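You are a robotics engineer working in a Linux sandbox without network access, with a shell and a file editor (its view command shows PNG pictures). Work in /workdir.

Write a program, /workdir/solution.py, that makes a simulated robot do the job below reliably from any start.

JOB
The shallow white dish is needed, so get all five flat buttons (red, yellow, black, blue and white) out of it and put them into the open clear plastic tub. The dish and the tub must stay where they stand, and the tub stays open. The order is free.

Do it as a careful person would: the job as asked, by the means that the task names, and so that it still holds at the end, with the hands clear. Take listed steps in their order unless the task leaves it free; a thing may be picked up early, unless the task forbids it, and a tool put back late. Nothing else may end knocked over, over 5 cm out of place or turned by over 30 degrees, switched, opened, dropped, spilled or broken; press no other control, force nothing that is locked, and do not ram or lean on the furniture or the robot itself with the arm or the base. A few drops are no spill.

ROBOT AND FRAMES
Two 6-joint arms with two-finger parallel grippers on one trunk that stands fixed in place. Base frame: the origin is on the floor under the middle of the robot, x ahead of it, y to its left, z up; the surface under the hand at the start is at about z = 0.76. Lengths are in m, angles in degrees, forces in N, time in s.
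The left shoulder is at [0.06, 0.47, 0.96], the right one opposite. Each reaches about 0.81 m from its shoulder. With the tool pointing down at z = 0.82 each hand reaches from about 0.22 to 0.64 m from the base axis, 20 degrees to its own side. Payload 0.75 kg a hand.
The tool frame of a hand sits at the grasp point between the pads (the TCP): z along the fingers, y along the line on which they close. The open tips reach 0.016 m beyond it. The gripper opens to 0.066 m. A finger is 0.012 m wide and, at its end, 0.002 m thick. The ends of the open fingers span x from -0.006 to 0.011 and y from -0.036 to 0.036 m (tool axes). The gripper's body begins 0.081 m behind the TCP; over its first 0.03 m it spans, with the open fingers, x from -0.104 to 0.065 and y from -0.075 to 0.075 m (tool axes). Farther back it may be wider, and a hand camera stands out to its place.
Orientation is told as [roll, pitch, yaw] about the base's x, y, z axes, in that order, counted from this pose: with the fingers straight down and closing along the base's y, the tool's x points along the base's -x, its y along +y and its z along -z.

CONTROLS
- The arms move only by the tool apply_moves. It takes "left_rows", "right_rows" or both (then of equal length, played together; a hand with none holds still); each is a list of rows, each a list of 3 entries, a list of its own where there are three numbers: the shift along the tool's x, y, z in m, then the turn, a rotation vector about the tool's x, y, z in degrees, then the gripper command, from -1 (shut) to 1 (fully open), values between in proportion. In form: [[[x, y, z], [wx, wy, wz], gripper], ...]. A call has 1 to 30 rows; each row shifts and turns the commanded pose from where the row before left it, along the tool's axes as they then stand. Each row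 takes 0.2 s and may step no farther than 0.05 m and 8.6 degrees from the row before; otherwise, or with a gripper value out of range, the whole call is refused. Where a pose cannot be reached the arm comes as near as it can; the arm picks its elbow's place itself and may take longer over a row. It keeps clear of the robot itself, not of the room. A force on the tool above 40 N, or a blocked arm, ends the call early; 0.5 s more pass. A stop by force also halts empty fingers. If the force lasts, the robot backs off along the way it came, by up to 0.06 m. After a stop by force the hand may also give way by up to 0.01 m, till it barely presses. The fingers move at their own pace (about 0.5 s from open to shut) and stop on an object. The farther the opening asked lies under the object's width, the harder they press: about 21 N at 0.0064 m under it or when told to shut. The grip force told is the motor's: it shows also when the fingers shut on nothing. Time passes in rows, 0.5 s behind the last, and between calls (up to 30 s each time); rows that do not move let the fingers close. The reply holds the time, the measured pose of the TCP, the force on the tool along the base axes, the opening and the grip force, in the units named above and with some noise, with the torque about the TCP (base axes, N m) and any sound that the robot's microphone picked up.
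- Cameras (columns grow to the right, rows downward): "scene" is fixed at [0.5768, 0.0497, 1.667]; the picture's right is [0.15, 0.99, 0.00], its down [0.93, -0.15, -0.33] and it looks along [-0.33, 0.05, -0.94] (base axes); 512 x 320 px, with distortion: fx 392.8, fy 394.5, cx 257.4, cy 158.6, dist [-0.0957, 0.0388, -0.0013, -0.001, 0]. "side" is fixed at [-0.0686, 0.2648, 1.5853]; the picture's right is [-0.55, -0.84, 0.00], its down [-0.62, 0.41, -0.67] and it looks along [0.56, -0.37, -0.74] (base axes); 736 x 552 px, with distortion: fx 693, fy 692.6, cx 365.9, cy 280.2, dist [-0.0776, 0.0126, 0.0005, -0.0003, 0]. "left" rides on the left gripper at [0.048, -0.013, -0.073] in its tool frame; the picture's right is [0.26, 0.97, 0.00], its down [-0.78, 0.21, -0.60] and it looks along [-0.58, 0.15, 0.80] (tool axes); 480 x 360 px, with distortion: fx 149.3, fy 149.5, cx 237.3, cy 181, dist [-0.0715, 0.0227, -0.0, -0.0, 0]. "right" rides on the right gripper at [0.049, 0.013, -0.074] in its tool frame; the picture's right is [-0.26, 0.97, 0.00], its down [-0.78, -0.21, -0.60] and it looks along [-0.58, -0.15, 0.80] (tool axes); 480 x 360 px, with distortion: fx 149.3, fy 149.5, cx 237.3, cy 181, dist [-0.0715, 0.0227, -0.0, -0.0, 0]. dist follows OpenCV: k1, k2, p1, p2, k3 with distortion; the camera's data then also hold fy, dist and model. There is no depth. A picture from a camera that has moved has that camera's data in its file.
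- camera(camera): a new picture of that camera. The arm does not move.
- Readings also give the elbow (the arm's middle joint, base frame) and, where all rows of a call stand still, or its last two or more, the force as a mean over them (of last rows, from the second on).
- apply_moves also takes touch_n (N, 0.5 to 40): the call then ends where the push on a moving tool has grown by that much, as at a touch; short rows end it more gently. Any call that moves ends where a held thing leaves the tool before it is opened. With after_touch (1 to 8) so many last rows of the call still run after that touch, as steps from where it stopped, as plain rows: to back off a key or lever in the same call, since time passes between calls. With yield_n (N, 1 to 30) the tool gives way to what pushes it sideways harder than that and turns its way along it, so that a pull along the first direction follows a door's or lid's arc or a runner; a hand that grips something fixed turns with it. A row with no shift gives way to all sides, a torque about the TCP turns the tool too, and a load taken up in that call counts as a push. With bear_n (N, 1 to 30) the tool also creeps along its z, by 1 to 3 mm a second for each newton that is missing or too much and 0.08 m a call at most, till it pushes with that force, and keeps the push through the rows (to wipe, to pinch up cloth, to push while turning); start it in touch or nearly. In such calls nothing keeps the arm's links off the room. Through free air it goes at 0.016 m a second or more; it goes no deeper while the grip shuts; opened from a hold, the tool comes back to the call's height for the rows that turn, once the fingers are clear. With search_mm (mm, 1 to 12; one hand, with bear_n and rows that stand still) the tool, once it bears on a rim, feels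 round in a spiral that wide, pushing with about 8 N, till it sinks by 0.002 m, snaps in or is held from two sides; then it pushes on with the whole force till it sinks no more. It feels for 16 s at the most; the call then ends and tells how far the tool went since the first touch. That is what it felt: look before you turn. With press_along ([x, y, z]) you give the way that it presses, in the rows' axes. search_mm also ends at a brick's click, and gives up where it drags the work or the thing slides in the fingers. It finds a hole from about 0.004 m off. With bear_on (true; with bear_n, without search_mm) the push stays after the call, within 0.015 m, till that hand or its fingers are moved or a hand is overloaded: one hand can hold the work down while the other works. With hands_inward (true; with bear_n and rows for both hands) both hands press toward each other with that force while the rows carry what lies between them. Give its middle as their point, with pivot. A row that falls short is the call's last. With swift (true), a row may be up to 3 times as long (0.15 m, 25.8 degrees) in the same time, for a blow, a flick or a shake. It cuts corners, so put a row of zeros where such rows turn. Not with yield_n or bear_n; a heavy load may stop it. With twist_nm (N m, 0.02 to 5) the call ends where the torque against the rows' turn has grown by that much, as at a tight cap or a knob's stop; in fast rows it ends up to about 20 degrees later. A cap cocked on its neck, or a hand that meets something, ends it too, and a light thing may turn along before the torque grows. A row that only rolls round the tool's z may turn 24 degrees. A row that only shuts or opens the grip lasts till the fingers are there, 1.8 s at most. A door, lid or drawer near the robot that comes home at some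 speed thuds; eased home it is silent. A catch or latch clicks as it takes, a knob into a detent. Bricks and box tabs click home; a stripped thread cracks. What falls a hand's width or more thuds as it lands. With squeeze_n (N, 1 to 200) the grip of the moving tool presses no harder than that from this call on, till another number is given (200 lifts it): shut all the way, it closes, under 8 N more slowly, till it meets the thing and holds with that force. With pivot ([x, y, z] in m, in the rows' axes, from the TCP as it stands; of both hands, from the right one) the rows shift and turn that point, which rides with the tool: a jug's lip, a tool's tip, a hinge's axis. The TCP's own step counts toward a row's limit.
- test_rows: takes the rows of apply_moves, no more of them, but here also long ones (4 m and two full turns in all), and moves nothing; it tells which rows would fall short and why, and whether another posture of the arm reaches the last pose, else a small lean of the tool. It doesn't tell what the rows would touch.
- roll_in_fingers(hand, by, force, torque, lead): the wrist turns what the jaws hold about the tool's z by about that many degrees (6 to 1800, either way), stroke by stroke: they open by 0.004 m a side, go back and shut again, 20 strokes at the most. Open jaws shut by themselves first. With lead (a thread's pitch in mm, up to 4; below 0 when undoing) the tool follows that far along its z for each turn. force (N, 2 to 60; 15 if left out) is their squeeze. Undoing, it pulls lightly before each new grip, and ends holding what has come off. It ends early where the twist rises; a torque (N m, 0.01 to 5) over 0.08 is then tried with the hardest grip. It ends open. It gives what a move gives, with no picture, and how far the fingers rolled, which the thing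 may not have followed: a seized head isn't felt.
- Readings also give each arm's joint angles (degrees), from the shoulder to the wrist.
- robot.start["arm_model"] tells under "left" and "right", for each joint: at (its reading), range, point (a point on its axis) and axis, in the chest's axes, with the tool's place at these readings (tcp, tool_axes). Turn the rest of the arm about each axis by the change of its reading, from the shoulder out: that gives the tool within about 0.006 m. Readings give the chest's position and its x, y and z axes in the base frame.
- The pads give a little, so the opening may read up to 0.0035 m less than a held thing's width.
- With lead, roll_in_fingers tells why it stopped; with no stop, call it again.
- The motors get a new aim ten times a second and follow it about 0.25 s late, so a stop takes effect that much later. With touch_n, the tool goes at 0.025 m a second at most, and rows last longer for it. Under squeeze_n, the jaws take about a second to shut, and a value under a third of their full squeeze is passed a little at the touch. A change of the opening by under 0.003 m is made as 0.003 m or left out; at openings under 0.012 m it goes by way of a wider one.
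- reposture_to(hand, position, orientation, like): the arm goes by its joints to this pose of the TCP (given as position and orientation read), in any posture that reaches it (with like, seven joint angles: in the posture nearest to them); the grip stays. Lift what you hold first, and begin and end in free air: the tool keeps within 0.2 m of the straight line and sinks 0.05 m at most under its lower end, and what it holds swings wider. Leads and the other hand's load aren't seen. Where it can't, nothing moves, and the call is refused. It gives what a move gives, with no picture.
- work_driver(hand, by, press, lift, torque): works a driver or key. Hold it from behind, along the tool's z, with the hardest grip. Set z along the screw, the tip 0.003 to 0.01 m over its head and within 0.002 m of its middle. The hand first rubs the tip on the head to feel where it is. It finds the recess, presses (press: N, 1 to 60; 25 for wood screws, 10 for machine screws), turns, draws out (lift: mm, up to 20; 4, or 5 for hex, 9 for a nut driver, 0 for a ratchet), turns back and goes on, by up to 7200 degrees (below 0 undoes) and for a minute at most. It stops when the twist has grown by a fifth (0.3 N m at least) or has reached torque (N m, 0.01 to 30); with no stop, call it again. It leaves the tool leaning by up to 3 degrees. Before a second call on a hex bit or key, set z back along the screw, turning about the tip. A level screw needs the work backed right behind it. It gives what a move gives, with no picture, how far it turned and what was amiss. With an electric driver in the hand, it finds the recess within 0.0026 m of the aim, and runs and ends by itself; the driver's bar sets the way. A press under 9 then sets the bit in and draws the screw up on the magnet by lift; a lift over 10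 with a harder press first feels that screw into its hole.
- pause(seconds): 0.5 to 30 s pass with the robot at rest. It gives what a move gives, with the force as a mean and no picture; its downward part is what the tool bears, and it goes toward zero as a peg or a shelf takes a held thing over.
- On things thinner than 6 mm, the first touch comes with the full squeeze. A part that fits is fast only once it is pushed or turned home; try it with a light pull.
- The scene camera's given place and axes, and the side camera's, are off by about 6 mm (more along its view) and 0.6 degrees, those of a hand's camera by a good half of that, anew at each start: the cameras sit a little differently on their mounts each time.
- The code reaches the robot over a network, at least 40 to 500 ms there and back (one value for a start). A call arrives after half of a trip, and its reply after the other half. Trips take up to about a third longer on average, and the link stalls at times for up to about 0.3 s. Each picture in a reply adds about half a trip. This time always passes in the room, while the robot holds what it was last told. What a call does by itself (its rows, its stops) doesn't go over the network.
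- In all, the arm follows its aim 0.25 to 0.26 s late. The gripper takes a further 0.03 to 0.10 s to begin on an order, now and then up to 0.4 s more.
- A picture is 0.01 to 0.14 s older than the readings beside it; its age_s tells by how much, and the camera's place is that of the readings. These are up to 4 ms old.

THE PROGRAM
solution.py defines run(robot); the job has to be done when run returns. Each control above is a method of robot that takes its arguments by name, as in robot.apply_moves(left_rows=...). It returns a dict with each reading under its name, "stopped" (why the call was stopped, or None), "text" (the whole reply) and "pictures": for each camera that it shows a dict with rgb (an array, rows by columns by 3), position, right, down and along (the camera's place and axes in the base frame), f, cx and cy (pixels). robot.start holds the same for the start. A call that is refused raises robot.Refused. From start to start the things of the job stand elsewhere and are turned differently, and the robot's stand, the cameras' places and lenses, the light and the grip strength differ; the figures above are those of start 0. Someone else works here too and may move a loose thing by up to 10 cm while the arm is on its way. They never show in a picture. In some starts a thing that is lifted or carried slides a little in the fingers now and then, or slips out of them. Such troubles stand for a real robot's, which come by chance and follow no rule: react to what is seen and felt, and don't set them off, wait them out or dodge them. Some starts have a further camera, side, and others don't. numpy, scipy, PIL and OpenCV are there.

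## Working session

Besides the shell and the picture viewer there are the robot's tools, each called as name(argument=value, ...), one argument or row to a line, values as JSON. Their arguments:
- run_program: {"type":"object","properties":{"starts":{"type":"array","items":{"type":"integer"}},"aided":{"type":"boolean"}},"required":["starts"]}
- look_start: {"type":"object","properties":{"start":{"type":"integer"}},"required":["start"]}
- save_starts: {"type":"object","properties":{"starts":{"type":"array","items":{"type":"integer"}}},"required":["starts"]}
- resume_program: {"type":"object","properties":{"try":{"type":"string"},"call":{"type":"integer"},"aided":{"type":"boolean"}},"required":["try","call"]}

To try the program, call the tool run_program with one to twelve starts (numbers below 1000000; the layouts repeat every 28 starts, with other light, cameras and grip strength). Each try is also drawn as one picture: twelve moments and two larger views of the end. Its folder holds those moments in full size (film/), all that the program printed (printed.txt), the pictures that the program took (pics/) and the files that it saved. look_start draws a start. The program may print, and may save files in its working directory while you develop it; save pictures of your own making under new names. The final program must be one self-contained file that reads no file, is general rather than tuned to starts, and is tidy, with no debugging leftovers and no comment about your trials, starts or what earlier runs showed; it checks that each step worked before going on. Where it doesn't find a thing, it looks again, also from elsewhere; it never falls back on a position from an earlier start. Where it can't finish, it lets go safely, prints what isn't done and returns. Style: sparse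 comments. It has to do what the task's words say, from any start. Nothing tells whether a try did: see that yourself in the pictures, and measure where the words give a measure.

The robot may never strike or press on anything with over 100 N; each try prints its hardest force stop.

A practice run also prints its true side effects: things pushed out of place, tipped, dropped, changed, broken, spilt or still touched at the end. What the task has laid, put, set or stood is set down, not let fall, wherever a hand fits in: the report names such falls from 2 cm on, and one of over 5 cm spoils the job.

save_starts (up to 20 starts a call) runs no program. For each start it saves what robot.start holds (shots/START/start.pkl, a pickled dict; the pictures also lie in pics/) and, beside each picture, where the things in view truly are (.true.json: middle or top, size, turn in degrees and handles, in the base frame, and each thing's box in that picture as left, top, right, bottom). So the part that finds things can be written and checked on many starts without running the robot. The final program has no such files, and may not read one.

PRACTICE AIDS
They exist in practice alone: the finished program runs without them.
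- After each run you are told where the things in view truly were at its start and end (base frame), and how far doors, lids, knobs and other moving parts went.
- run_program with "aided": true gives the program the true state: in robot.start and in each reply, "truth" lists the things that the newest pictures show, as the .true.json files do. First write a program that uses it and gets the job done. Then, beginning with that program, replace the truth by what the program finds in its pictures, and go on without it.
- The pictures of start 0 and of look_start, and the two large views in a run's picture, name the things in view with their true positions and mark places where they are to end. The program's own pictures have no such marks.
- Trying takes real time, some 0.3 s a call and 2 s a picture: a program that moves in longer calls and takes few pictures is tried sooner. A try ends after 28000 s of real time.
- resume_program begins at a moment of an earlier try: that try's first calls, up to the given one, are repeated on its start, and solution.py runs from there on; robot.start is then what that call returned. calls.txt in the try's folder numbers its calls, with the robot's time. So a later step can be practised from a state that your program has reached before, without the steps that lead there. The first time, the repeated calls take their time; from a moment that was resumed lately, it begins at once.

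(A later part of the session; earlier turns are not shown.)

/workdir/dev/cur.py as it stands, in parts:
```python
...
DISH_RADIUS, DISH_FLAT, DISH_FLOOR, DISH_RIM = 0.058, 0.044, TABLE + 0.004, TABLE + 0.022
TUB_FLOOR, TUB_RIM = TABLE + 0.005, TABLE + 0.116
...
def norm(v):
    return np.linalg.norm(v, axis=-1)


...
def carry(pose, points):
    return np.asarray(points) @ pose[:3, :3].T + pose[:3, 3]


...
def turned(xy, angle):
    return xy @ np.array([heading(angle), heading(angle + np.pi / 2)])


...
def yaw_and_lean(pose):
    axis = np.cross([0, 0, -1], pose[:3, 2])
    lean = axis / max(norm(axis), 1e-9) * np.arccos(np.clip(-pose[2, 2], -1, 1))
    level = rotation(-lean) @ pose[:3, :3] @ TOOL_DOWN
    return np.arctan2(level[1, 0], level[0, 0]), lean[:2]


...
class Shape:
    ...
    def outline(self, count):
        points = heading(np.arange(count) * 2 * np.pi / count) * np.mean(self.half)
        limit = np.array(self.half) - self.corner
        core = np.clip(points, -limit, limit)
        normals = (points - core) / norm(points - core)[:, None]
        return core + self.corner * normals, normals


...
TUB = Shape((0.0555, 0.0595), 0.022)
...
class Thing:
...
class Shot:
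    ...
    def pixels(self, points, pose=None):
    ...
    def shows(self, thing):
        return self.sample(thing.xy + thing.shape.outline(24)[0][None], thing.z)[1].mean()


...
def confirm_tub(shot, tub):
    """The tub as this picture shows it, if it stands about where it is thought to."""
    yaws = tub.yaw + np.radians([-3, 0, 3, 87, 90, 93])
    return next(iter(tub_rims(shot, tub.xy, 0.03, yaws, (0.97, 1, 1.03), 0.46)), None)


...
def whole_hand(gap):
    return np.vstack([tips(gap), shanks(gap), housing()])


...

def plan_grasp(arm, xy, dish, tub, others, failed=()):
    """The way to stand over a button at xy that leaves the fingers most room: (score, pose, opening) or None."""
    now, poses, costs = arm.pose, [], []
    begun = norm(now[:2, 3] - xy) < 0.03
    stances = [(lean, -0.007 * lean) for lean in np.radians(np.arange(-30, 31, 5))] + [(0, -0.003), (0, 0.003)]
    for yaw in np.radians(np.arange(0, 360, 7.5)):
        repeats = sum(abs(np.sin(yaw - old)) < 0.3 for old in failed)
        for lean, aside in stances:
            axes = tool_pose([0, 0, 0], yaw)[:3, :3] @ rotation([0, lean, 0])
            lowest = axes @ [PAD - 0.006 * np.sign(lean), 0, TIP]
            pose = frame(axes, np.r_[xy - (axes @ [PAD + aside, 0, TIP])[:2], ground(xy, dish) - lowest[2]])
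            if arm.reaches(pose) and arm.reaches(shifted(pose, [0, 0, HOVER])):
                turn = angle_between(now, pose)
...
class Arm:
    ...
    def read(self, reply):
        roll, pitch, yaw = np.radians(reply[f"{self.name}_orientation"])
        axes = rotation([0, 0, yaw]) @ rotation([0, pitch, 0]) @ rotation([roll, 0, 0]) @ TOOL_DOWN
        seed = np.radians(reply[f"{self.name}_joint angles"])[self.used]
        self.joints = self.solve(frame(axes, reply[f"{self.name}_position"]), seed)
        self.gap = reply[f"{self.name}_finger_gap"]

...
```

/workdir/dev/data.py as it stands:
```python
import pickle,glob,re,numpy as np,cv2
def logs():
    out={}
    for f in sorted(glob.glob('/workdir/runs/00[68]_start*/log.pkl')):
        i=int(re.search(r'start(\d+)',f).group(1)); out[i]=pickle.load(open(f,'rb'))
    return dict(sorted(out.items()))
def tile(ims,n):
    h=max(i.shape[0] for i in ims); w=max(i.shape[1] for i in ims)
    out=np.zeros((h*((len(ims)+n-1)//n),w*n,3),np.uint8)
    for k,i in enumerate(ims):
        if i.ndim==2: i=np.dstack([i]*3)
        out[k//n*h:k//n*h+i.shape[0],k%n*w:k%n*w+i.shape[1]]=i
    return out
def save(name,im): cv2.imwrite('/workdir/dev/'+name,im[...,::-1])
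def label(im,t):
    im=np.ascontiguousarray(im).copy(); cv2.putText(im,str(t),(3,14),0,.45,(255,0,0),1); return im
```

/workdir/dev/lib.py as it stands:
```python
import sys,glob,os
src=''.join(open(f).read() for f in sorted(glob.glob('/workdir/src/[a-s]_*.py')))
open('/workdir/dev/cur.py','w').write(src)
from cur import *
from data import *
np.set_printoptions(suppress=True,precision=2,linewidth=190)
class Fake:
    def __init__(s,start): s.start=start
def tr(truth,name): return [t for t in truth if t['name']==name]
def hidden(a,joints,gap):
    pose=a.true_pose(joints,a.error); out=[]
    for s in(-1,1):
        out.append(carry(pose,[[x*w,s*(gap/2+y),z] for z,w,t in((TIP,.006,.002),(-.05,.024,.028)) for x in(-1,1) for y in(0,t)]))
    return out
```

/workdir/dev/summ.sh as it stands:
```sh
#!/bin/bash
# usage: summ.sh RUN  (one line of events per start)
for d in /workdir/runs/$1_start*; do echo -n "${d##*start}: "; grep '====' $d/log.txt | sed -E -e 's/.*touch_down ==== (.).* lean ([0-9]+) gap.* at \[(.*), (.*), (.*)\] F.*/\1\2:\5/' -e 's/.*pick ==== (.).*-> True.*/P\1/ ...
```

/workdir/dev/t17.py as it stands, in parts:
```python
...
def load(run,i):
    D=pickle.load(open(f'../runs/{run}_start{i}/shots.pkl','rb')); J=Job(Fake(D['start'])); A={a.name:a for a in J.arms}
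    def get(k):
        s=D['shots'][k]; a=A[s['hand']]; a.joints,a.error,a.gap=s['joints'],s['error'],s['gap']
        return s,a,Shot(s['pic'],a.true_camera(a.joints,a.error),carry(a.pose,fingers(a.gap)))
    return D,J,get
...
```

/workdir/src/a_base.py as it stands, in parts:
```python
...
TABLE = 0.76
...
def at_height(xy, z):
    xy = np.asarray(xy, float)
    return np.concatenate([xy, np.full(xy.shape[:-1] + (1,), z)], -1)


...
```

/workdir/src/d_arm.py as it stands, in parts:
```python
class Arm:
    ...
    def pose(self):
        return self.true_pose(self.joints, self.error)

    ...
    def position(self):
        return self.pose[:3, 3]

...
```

run_program(
  starts=[169,178,182,184,185,187,190,191,193,195,198,202],
  aided=true,
)

```text
start 169: the program ran to its end; ended at 459 s after 327 calls; force stops 0; side effects: none; picture: runs/028_start169/film.png
truly, at the start (base frame, m): button middle [0.43, 0.127, 0.766], turned -90.0 degrees; plastic tub middle [0.379, -0.107, 0.818], turned 132.0 degrees; button middle [0.408, 0.143, 0.766], turned -90.0 degrees; button middle [0.452, 0.143, 0.766], turned -90.0 degrees; button middle [0.416, 0.169, 0.766], turned -90.0 degrees; button middle [0.444, 0.169, 0.766], turned -90.0 degrees; button dish middle [0.43, 0.15, 0.772], turned -90.0 degrees; sewing thread middle [0.585, -0.168, 0.76]
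truly, at the end (base frame, m): button middle [0.395, -0.092, 0.773], turned -19.0 degrees; plastic tub middle [0.379, -0.106, 0.818], turned 132.0 degrees; button middle [0.393, -0.094, 0.766], turned -56.0 degrees; button middle [0.394, -0.095, 0.777], turned -113.0 degrees; button middle [0.392, -0.097, 0.769], turned -115.0 degrees; button middle [0.4, -0.092, 0.78], turned 118.0 degrees; button dish middle [0.423, 0.149, 0.772], turned -90.0 degrees; wrist strap middle [0.576, -0.33, 0.762]; charging cable plug middle [0.625, -0.348, 0.763], turned -54.0 degrees; power bank middle [0.661, -0.415, 0.772], turned -101.0 degrees; sewing thread middle [0.585, -0.168, 0.76]
All buttons are in the tub.

start 178: the program ran to its end; ended at 429 s after 278 calls; force stops 0; side effects: none; picture: runs/028_start178/film.png
truly, at the start (base frame, m): button middle [0.43, 0.027, 0.766], turned -90.0 degrees; plastic tub middle [0.412, -0.158, 0.818], turned -175.0 degrees; button middle [0.408, 0.043, 0.766], turned -90.0 degrees; button middle [0.452, 0.043, 0.766], turned -90.0 degrees; button middle [0.416, 0.069, 0.766], turned -90.0 degrees; button middle [0.444, 0.069, 0.766], turned -90.0 degrees; button dish middle [0.43, 0.05, 0.772], turned -90.0 degrees
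truly, at the end (base frame, m): button middle [0.41, -0.148, 0.769], turned -59.0 degrees; plastic tub middle [0.411, -0.158, 0.818], turned -175.0 degrees; button middle [0.41, -0.145, 0.766], turned -81.0 degrees; button middle [0.413, -0.145, 0.773], turned -107.0 degrees; button middle [0.414, -0.126, 0.768], turned -102.0 degrees; button middle [0.411, -0.144, 0.777], turned -41.0 degrees; wrist strap middle [0.576, -0.43, 0.762]; sewing thread middle [0.585, -0.268, 0.76]; charging cable plug middle [0.625, -0.448, 0.763], turned -54.0 degrees
All buttons are in the tub.

start 182: the program ran to its end; ended at 583 s after 326 calls; force stops 0; side effects: none; picture: runs/028_start182/film.png
truly, at the start (base frame, m): button middle [0.43, 0.127, 0.766], turned -90.0 degrees; plastic tub middle [0.416, -0.081, 0.818], turned 164.0 degrees; button middle [0.408, 0.143, 0.766], turned -90.0 degrees; button middle [0.452, 0.143, 0.766], turned -90.0 degrees; button middle [0.416, 0.169, 0.766], turned -90.0 degrees; button middle [0.444, 0.169, 0.766], turned -90.0 degrees; button dish middle [0.43, 0.15, 0.772], turned -90.0 degrees; threaded needle middle [0.541, -0.003, 0.76], turned -9.0 degrees; sewing thread middle [0.585, -0.168, 0.76]
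truly, at the end (base frame, m): button middle [0.411, -0.057, 0.766], turned 153.0 degrees; plastic tub middle [0.416, -0.081, 0.818], turned 164.0 degrees; button middle [0.411, -0.103, 0.766], turned -157.0 degrees; button middle [0.424, -0.066, 0.768], turned 60.0 degrees; button middle [0.361, -0.034, 0.762], turned 59.0 degrees; button middle [0.438, -0.079, 0.768], turned 140.0 degrees; button dish middle [0.435, 0.14, 0.772], turned -91.0 degrees; wrist strap middle [0.576, -0.33, 0.762]; charging cable plug middle [0.625, -0.348, 0.763], turned -54.0 degrees; power bank middle [0.661, -0.415, 0.772], turned -101.0 degrees
Move cut short: stopped in row 8 (right hand): the held thing left the tool.
Move cut short: stopped in row 14 (right hand): the held thing left the tool.
Move cut short: stopped in row 10 (right hand): the held thing left the tool.
Not done: no blue button confirmed in the tub.

start 184: the program ran to its end; ended at 326 s after 184 calls; force stops 0; side effects: none; picture: runs/028_start184/film.png
truly, at the start (base frame, m): button middle [0.38, 0.077, 0.766], turned -90.0 degrees; plastic tub middle [0.366, -0.107, 0.818], turned 92.0 degrees; button middle [0.358, 0.093, 0.766], turned -90.0 degrees; button middle [0.402, 0.093, 0.766], turned -90.0 degrees; button middle [0.366, 0.119, 0.766], turned -90.0 degrees; button middle [0.394, 0.119, 0.766], turned -90.0 degrees; button dish middle [0.38, 0.1, 0.772], turned -90.0 degrees; threaded needle middle [0.491, -0.053, 0.76], turned -9.0 degrees; sewing thread middle [0.535, -0.218, 0.76]
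truly, at the end (base frame, m): button middle [0.372, -0.085, 0.768], turned 120.0 degrees; plastic tub middle [0.366, -0.107, 0.818], turned 92.0 degrees; button middle [0.379, -0.107, 0.769], turned 14.0 degrees; button middle [0.38, -0.108, 0.773], turned -149.0 degrees; button middle [0.376, -0.103, 0.766], turned -29.0 degrees; button middle [0.375, -0.102, 0.777], turned 125.0 degrees; wrist strap middle [0.526, -0.38, 0.762]; charging cable plug middle [0.575, -0.398, 0.763], turned -54.0 degrees; button dish middle [0.384, 0.094, 0.772], turned -91.0 degrees; sewing thread middle [0.535, -0.218, 0.76]; power bank middle [0.611, -0.465, 0.772], turned -101.0 degrees
All buttons are in the tub.

start 185: the program ran to its end; ended at 475 s after 338 calls; force stops 0; side effects: none; picture: runs/028_start185/film.png
truly, at the start (base frame, m): button middle [0.43, 0.127, 0.766], turned -90.0 degrees; plastic tub middle [0.399, -0.139, 0.818], turned 64.0 degrees; button middle [0.408, 0.143, 0.766], turned -90.0 degrees; button middle [0.452, 0.143, 0.766], turned -90.0 degrees; button middle [0.416, 0.169, 0.766], turned -90.0 degrees; button middle [0.444, 0.169, 0.766], turned -90.0 degrees; button dish middle [0.43, 0.15, 0.772], turned -90.0 degrees; threaded needle middle [0.541, -0.003, 0.76], turned -9.0 degrees; sewing thread middle [0.585, -0.168, 0.76]
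truly, at the end (base frame, m): button middle [0.391, -0.148, 0.768], turned -148.0 degrees; plastic tub middle [0.399, -0.139, 0.818], turned 64.0 degrees; button middle [0.416, -0.144, 0.769], turned 102.0 degrees; button middle [0.413, -0.143, 0.773], turned 130.0 degrees; button middle [0.409, -0.144, 0.766], turned 18.0 degrees; button middle [0.412, -0.149, 0.777], turned -149.0 degrees; button dish middle [0.436, 0.145, 0.772], turned -90.0 degrees; wrist strap middle [0.576, -0.33, 0.762]; charging cable plug middle [0.625, -0.348, 0.763], turned -54.0 degrees; power bank middle [0.661, -0.415, 0.772], turned -101.0 degrees; sewing thread middle [0.585, -0.168, 0.76]
All buttons are in the tub.

start 187: the program ran to its end; ended at 457 s after 304 calls; force stops 0; side effects: none; picture: runs/028_start187/film.png
truly, at the start (base frame, m): button middle [0.48, 0.177, 0.766], turned -90.0 degrees; plastic tub middle [0.454, -0.102, 0.818], turned -57.0 degrees; button middle [0.458, 0.193, 0.766], turned -90.0 degrees; button middle [0.502, 0.193, 0.766], turned -90.0 degrees; button middle [0.466, 0.219, 0.766], turned -90.0 degrees; button middle [0.494, 0.219, 0.766], turned -90.0 degrees; button dish middle [0.48, 0.2, 0.772], turned -90.0 degrees
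truly, at the end (base frame, m): button middle [0.465, -0.095, 0.773], turned 22.0 degrees; plastic tub middle [0.454, -0.101, 0.818], turned -57.0 degrees; button middle [0.466, -0.092, 0.769], turned 131.0 degrees; button middle [0.465, -0.094, 0.777], turned 159.0 degrees; button middle [0.464, -0.093, 0.766], turned 76.0 degrees; button middle [0.467, -0.095, 0.78], turned -147.0 degrees; button dish middle [0.484, 0.193, 0.772], turned -90.0 degrees; wrist strap middle [0.626, -0.28, 0.762]
All buttons are in the tub.

start 190: the program ran to its end; ended at 395 s after 206 calls; force stops 0; side effects: none; picture: runs/028_start190/film.png
truly, at the start (base frame, m): button middle [0.38, 0.127, 0.766], turned -90.0 degrees; plastic tub middle [0.356, -0.131, 0.818], turned 60.0 degrees; button middle [0.358, 0.143, 0.766], turned -90.0 degrees; button middle [0.402, 0.143, 0.766], turned -90.0 degrees; button middle [0.366, 0.169, 0.766], turned -90.0 degrees; button middle [0.394, 0.169, 0.766], turned -90.0 degrees; button dish middle [0.38, 0.15, 0.772], turned -90.0 degrees; sewing thread middle [0.535, -0.168, 0.76]
truly, at the end (base frame, m): button middle [0.255, -0.137, 0.77], turned 155.0 degrees; plastic tub middle [0.284, -0.115, 0.818], turned 61.0 degrees; button middle [0.288, -0.118, 0.766], turned 4.0 degrees; button middle [0.264, -0.135, 0.769], turned 51.0 degrees; button middle [0.281, -0.138, 0.768], turned 61.0 degrees; button middle [0.269, -0.117, 0.768], turned 135.0 degrees; button dish middle [0.391, 0.153, 0.772], turned -91.0 degrees; wrist strap middle [0.526, -0.33, 0.762]; charging cable plug middle [0.575, -0.348, 0.763], turned -54.0 degrees; power bank middle [0.611, -0.415, 0.772], turned -101.0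 degrees; sewing thread middle [0.535, -0.168, 0.76]
All buttons are in the tub.

start 191: the program ran to its end; ended at 463 s after 316 calls; force stops 0; side effects: none; picture: runs/028_start191/film.png
truly, at the start (base frame, m): button middle [0.38, 0.077, 0.766], turned -90.0 degrees; plastic tub middle [0.371, -0.105, 0.818], turned -119.0 degrees; button middle [0.358, 0.093, 0.766], turned -90.0 degrees; button middle [0.402, 0.093, 0.766], turned -90.0 degrees; button middle [0.366, 0.119, 0.766], turned -90.0 degrees; button middle [0.394, 0.119, 0.766], turned -90.0 degrees; button dish middle [0.38, 0.1, 0.772], turned -90.0 degrees; sewing thread middle [0.535, -0.218, 0.76]
truly, at the end (base frame, m): button middle [0.379, -0.108, 0.773], turned 9.0 degrees; plastic tub middle [0.37, -0.106, 0.818], turned -119.0 degrees; button middle [0.383, -0.11, 0.769], turned 118.0 degrees; button middle [0.38, -0.11, 0.777], turned 125.0 degrees; button middle [0.379, -0.11, 0.766], turned 0.0 degrees; button middle [0.377, -0.109, 0.78], turned -155.0 degrees; wrist strap middle [0.526, -0.38, 0.762]; sewing thread middle [0.535, -0.218, 0.76]; button dish middle [0.383, 0.092, 0.772], turned -90.0 degrees; power bank middle [0.611, -0.465, 0.772], turned -101.0 degrees
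All buttons are in the tub.

start 193: the program ran to its end; ended at 414 s after 302 calls; force stops 0; side effects: none; picture: runs/028_start193/film.png
truly, at the start (base frame, m): button middle [0.43, 0.127, 0.766], turned -90.0 degrees; plastic tub middle [0.443, -0.145, 0.818], turned -41.0 degrees; button middle [0.408, 0.143, 0.766], turned -90.0 degrees; button middle [0.452, 0.143, 0.766], turned -90.0 degrees; button middle [0.416, 0.169, 0.766], turned -90.0 degrees; button middle [0.444, 0.169, 0.766], turned -90.0 degrees; button dish middle [0.43, 0.15, 0.772], turned -90.0 degrees; sewing thread middle [0.585, -0.168, 0.76]
truly, at the end (base frame, m): button middle [0.453, -0.133, 0.777], turned -77.0 degrees; plastic tub middle [0.444, -0.144, 0.818], turned -41.0 degrees; button middle [0.455, -0.128, 0.766], turned -92.0 degrees; button middle [0.453, -0.128, 0.773], turned -174.0 degrees; button middle [0.453, -0.129, 0.769], turned -145.0 degrees; button middle [0.441, -0.149, 0.766], turned -81.0 degrees; wrist strap middle [0.576, -0.33, 0.762]; button dish middle [0.443, 0.15, 0.772], turned -90.0 degrees; charging cable plug middle [0.625, -0.348, 0.763], turned -54.0 degrees; power bank middle [0.661, -0.415, 0.772], turned -101.0 degrees; sewing thread middle [0.585, -0.168, 0.76]
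All buttons are in the tub.

start 195: the program ran to its end; ended at 565 s after 318 calls; force stops 0; side effects: none; picture: runs/028_start195/film.png
truly, at the start (base frame, m): button middle [0.43, 0.027, 0.766], turned -90.0 degrees; plastic tub middle [0.453, -0.173, 0.818], turned 12.0 degrees; button middle [0.408, 0.043, 0.766], turned -90.0 degrees; button middle [0.452, 0.043, 0.766], turned -90.0 degrees; button middle [0.416, 0.069, 0.766], turned -90.0 degrees; button middle [0.444, 0.069, 0.766], turned -90.0 degrees; button dish middle [0.43, 0.05, 0.772], turned -90.0 degrees
truly, at the end (base frame, m): button middle [0.447, -0.164, 0.777], turned -69.0 degrees; plastic tub middle [0.453, -0.173, 0.818], turned 12.0 degrees; button middle [0.436, -0.167, 0.768], turned -85.0 degrees; button middle [0.452, -0.157, 0.773], turned -119.0 degrees; button middle [0.453, -0.155, 0.766], turned -161.0 degrees; button middle [0.461, -0.159, 0.769], turned -22.0 degrees; wrist strap middle [0.576, -0.43, 0.762]; sewing thread middle [0.585, -0.268, 0.76]; charging cable plug middle [0.625, -0.448, 0.763], turned -54.0 degrees
All buttons are in the tub.

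start 198: the program ran to its end; ended at 491 s after 307 calls; force stops 0; side effects: none; picture: runs/028_start198/film.png
truly, at the start (base frame, m): button middle [0.38, 0.077, 0.766], turned -90.0 degrees; plastic tub middle [0.368, -0.209, 0.818], turned 32.0 degrees; button middle [0.358, 0.093, 0.766], turned -90.0 degrees; button middle [0.402, 0.093, 0.766], turned -90.0 degrees; button middle [0.366, 0.119, 0.766], turned -90.0 degrees; button middle [0.394, 0.119, 0.766], turned -90.0 degrees; button dish middle [0.38, 0.1, 0.772], turned -90.0 degrees; sewing thread middle [0.535, -0.218, 0.76]
truly, at the end (base frame, m): button middle [0.36, -0.196, 0.769], turned 176.0 degrees; plastic tub middle [0.369, -0.207, 0.818], turned 32.0 degrees; button middle [0.361, -0.196, 0.766], turned 131.0 degrees; button middle [0.36, -0.194, 0.773], turned 108.0 degrees; button middle [0.359, -0.191, 0.78], turned 123.0 degrees; button middle [0.359, -0.195, 0.777], turned 33.0 degrees; wrist strap middle [0.526, -0.38, 0.762]; charging cable plug middle [0.575, -0.398, 0.763], turned -54.0 degrees; sewing thread middle [0.535, -0.218, 0.76]; button dish middle [0.384, 0.096, 0.772], turned -90.0 degrees; power bank middle [0.611, -0.465, 0.772], turned -101.0 degrees
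All buttons are in the tub.

start 202: the program ran to its end; ended at 477 s after 309 calls; force stops 0; side effects: none; picture: runs/028_start202/film.png
truly, at the start (base frame, m): button middle [0.38, 0.077, 0.766], turned -90.0 degrees; plastic tub middle [0.39, -0.133, 0.818], turned 7.0 degrees; button middle [0.358, 0.093, 0.766], turned -90.0 degrees; button middle [0.402, 0.093, 0.766], turned -90.0 degrees; button middle [0.366, 0.119, 0.766], turned -90.0 degrees; button middle [0.394, 0.119, 0.766], turned -90.0 degrees; button dish middle [0.38, 0.1, 0.772], turned -90.0 degrees; threaded needle middle [0.491, -0.053, 0.76], turned -9.0 degrees; sewing thread middle [0.535, -0.218, 0.76]
truly, at the end (base frame, m): button middle [0.388, -0.12, 0.769], turned -60.0 degrees; plastic tub middle [0.39, -0.132, 0.818], turned 7.0 degrees; button middle [0.39, -0.12, 0.766], turned 164.0 degrees; button middle [0.389, -0.12, 0.773], turned -98.0 degrees; button middle [0.389, -0.118, 0.78], turned -106.0 degrees; button middle [0.388, -0.117, 0.777], turned 148.0 degrees; wrist strap middle [0.526, -0.38, 0.762]; charging cable plug middle [0.575, -0.398, 0.763], turned -54.0 degrees; sewing thread middle [0.535, -0.218, 0.76]; button dish middle [0.377, 0.098, 0.772], turned -89.0 degrees; power bank middle [0.611, -0.465, 0.772], turned -101.0 degrees; handwritten list middle [0.644, 0.527, 0.76], its own corners [[0.517, 0.542, 0.76], [0.588, 0.412, 0.76], [0.772, 0.513, 0.76], [0.701, 0.642, 0.76]], 100% lying open
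All buttons are in the tub.
```

```bash
cd /workdir; dev/summ.sh 028 | sed -E 's/T[0-9]+:-?[0-9.]+ //g; s/dish\([-0-9,]*\) //g'
```

```text
169: tub(379,-107) search cl Pl S cr Pr D Pl S Pr D HELD F0:4.0 HELD MISSl-white Pl S Pr D Pl S Pr D Pl S MISSr-white Pr D 
178: tub(412,-158) search cl Pl S cr Pr D Pr D Pl S Pr D Pl S Pr D Pl S Pr D 
182: tub(416,-81) search cl Pl S cr HELD Pr SLIP D search Pl S MISSr-red Pr SLIP D search Pl S Pr SLIP D search Pl S HELD Pr D Pl S Pr D 
184: tub(366,-107) search cl Pl D Pl D Pl D Pl S cr Pr D Pl D 
185: tub(399,-139) search cl Pl S cr MISSr-blue DISMISS-blue MISSr-blue search HELD Pr D Pl S Pr D Pl S Pr D Pl S Pr D Pl S Pr D 
187: tub(454,-102) search cl Pl S cr Pr D Pl S Pr D Pl S Pr D Pl S Pr D Pl S Pr D 
190: tub(356,-131) search cl Pl S tub(284,-115) NOCAL Pl D Pl D Pl D Pl D Pl D 
191: tub(371,-105) search cl Pl S cr MISSr-blue Pr D Pl S HELD Pr D Pl S Pr D HELD Pl S Pr D Pl S Pr D 
193: tub(443,-145) search cl Pl S cr Pr D Pl S Pr D Pl S Pr D Pl S Pr D Pl S Pr D 
195: tub(453,-173) search cl Pl S cr DISMISS-blue MISSr-blue search HELD Pr D HELD Pl HELD NOSET HELD S Pr D F0:6.5 MISSl-yellow Pl S Pr D Pl S Pr D Pr D 
198: tub(368,-209) search cl Pl S cr Pr D Pl S Pr D Pl S Pr D Pl S Pr tub(369,-207) D Pl S Pr D 
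202: tub(390,-133) search cl Pl S cr Pr D Pl S Pr D Pl S Pr D Pl S Pr D Pl S Pr D 
```

```bash
cd /workdir; grep "search ====\|left the tool" runs/028_start182/log.txt | cut -c1-200; tail -3 runs/028_start182/log.txt | cut -c1-130; cd dev; cat > t36.py <<'E'
from lib import *
import cur,re
src=open('cur.py').read()
D=pickle.load(open('../runs/028_start182/shots.pkl','rb')); st=D['start']
def variant(*subs):
    s=src
    for a,b in subs: assert a in s,a; s=s.replace(a,b)
    ns={}; exec(s,ns); return ns
for name,ns in (('now',variant()),('lean45',variant(('np.arange(-30, 31, 5)','np.arange(-45, 46, 5)')))):
    J=ns['Job'](Fake(st)); T=ns['Thing']; dish=T(ns['DISH'],np.array([.435,.14]),DISH_RIM); tub=T(ns['TUB'],np.array([.416,-.081]),TUB_RIM,np.radians(164))
    for d in (-0.004,0.0,0.005,0.010,0.015,0.025):
        xy=tub.xy+turned(np.array([.0555+d,-.03]),tub.yaw); out=''
        for a in J.arms:
            p=ns['plan_grasp'](a,xy,dish,tub,[])
            out+=f" {a.name[0]}:"+(f"{p[0]:.1f} yaw{np.degrees(yaw_and_lean(p[1])[0]):.0f} lean{np.degrees(norm(yaw_and_lean(p[1])[1])):.0f} clear{ns['clear_of_tub'](carry(p[1],whole_hand(p[2])),tub)*1000:.0f}" if p else 'none')
        print(name,d,out)
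E
python t36.py
```

```text
[5 c4] search ==== lying [('black', [452.9, 148.1]), ('yellow', [432.0, 132.0]), ('red', [409.1, 147.7]), ('blue', [416.8, 173.9])] done []
[146 c84] move r to [423.8, -59.3, 927.0] yaw 75 lean 0 err [-1.7, -0.5, -6.9] rot [-0.3, 0.9, 0.5] gap 0.0 F [3.1, 2.5, 0.8] ==== FAIL stopped in row 8 (right hand): the held thing left the tool; the
[149 c87] search ==== lying [('black', [454.6, 143.6]), ('yellow', [433.5, 127.8]), ('red', [410.8, 143.9]), ('white', [446.3, 170.0]), ('blue', [365.2, -28.2])] done []
[258 c142] move r to [423.9, -59.3, 927.0] yaw 75 lean 0 err [-12.1, 18.5, 3.8] rot [-0.2, -5.9, -17.0] gap 0.0 F [4.9, 4.9, 2.4] ==== FAIL stopped in row 14 (right hand): the held thing left the tool
[274 c153] search ==== lying [('black', [454.4, 144.5]), ('yellow', [432.5, 128.8]), ('white', [445.4, 169.4]), ('blue', [363.3, -27.9])] done ['red']
[371 c208] move r to [423.8, -59.3, 927.0] yaw 75 lean 0 err [-0.8, 0.2, -0.1] rot [0.5, 0.3, 0.4] gap 0.0 F [-0.5, -1.2, -0.4] ==== FAIL stopped in row 10 (right hand): the held thing left the tool; 
[388 c219] search ==== lying [('black', [455.9, 143.5]), ('white', [445.9, 168.6]), ('blue', [364.0, -27.7])] done ['red', 'yellow']
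[578 c324] deliver ==== right () -> None tub [419.6, -75.3] 0.88 0.991 done ['black', 'red', 'white', 'yellow'] lying ['blue'] hol
[582 c325] move r to [280.0, -400.0, 1000.0] yaw 0 lean 0 err [-0.1, 1.5, 1.2] rot [1.2, -0.5, 0.4] gap 30.4 F [11.3, 3.7, 2.0]  
[582 c326] survey True dish [435.3, 145.0] tub [419.4, -74.7] 0.81 cpu 76 wall 1028
now -0.004  r:none l:none
now 0.0  r:none l:none
now 0.005  r:none l:none
now 0.01  r:none l:none
now 0.015  r:-0.3 yaw-15 lean25 clear6 l:-0.3 yaw-15 lean25 clear6
now 0.025  r:0.0 yaw-15 lean20 clear8 l:0.1 yaw-30 lean20 clear8
lean45 -0.004  r:none l:none
lean45 0.0  r:none l:none
lean45 0.005  r:none l:none
lean45 0.01  r:none l:none
lean45 0.015  r:-0.3 yaw-15 lean25 clear6 l:-0.3 yaw-15 lean25 clear6
lean45 0.025  r:0.0 yaw-15 lean20 clear8 l:0.1 yaw-30 lean20 clear8
```

View /workdir/runs/028_start182/film/11_583s.png

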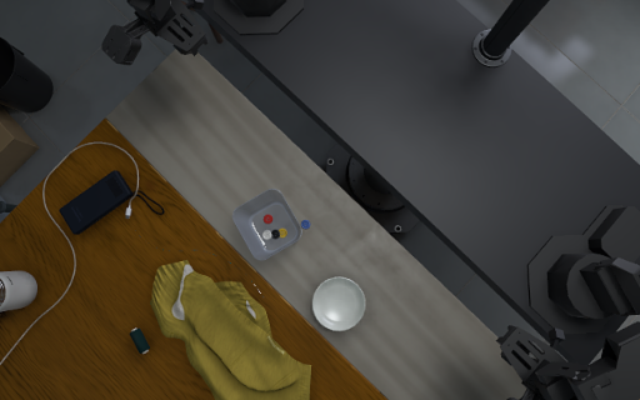

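```bash
cd /workdir/dev; cat > t37.py <<'E'
from t17 import *
from PIL import Image, ImageDraw
ims=[]
for run,i in [('028',182),('028',193),('028',187),('026',165)]:
    D,J,get=load(run,i); best=None
    for k,s in enumerate(D['shots']):
        T=tr(s['truth'],'plastic tub')
        if not T or s['hand']!='right': continue
        s,a,shot=get(k); c=np.array(T[0]['centre'][:2])+a.error[6:8]
        if a.position[2]<0.91 or not 0.07<norm(shot.pose[:2,3]-c)<0.2: continue
        tub=confirm_tub(shot,Thing(TUB,c,TUB_RIM,np.radians(T[0]['yaw'])))
        if tub and shot.shows(tub)>0.9 and (not best or tub.score>best[0].score): best=tub,shot,s
    if not best: continue
    tub,shot,s=best; pts,nor=TUB.outline(60); Z=3
    im=Image.fromarray(np.uint8(255*(s['pic']['rgb']/255)**0.7)).resize((480*Z,360*Z),Image.BICUBIC); dr=ImageDraw.Draw(im); allp=[]
    for inset,z,col in ((0,TUB_RIM,'red'),(0.0,TABLE+.004,'yellow'),(0.010,TABLE+.004,'lime')):
        P=(shot.pixels(at_height(tub.xy+turned(pts-inset*nor,tub.yaw),z))+.5)*Z; allp+=list(P)
        for x,y in P: dr.ellipse((x-1.2,y-1.2,x+1.2,y+1.2),fill=col)
    lo,hi=np.min(allp,0)-25,np.max(allp,0)+25; ims.append(im.crop((*lo,*hi)).resize((400,int(400*(hi-lo)[1]/(hi-lo)[0]))))
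o=Image.new('RGB',(400*len(ims),max(a.height for a in ims)))
for k,a in enumerate(ims): o.paste(a,(400*k,0))
o.save('v.png'); print(o.size)
E
python t37.py
```

```text
Traceback (most recent call last):
  File "/workdir/dev/t37.py", line 20, in <module>
    o=Image.new('RGB',(400*len(ims),max(a.height for a in ims)))
                                    ~~~^^^^^^^^^^^^^^^^^^^^^^^
ValueError: max() iterable argument is empty
```

View /workdir/dev/v.png

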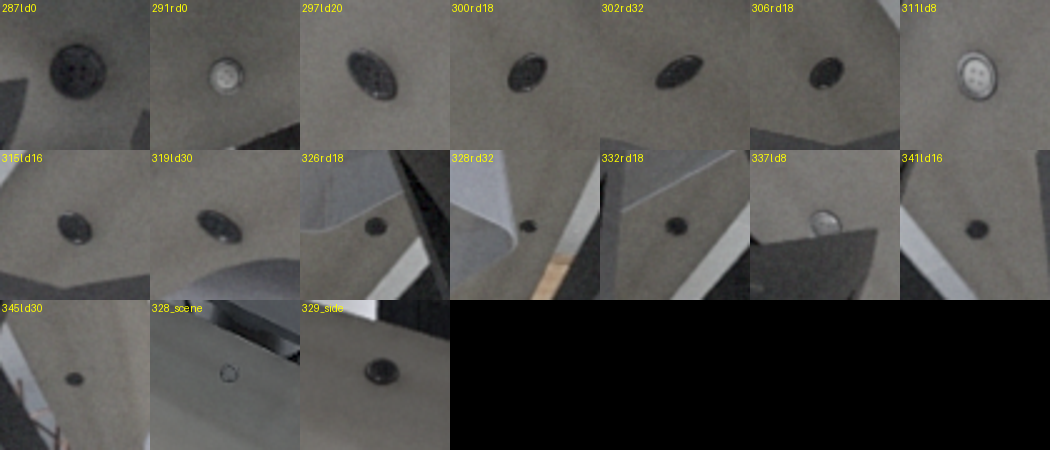

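```bash
cd /workdir; ls; ls src dev; cat build.sh; wc -l src/*.py
```

```text
__pycache__
build.sh
dev
pics
runs
shots
solution.py
src
src_v1
src_v2
src_v3
src_v4
start0
dev:
a.py
b.txt
ba.py
cands.pkl
cur.py
data.py
e1.py
e2.py
e3.py
e4.py
e5.py
ed.py
f.sh
final_a.py
geo.py
lag.py
lib.py
obs004_0.pkl
obs004_1.pkl
obs004_19.pkl
obs004_8.pkl
pnp.py
sheet0.png
sheet1.png
summ.py
summ.sh
t1.py
t10.py
t11.py
t12.py
t13.py
t14.py
t15.py
t16.py
t17.py
t18.py
t19.pkl
t19.py
t2.py
t20.py
t21.py
t22.py
t23.pkl
t23.py
t24.py
t25.py
t26.py
t27.py
t28.py
t29.py
t3.py
t30.py
t31.py
t32.py
t33.py
t34.py
t35.py
t36.py
t37.py
t4.py
t5.py
t6.py
t7.py
t8.py
t9.py
v.png
v2.png
z.png
z2.png

src:
a_base.py
b_see.py
c_body.py
d_arm.py
e_job.py
t_collect.py
t_debug.py
t_fric.py
#!/bin/bash
cd /workdir; cat src/[a-s]_*.py > solution.py; for f in "$@"; do cat src/t_$f.py >> solution.py; done; python -m py_compile solution.py
  100 src/a_base.py
  243 src/b_see.py
  106 src/c_body.py
  244 src/d_arm.py
  380 src/e_job.py
   43 src/t_collect.py
   49 src/t_debug.py
   38 src/t_fric.py
 1203 total
```

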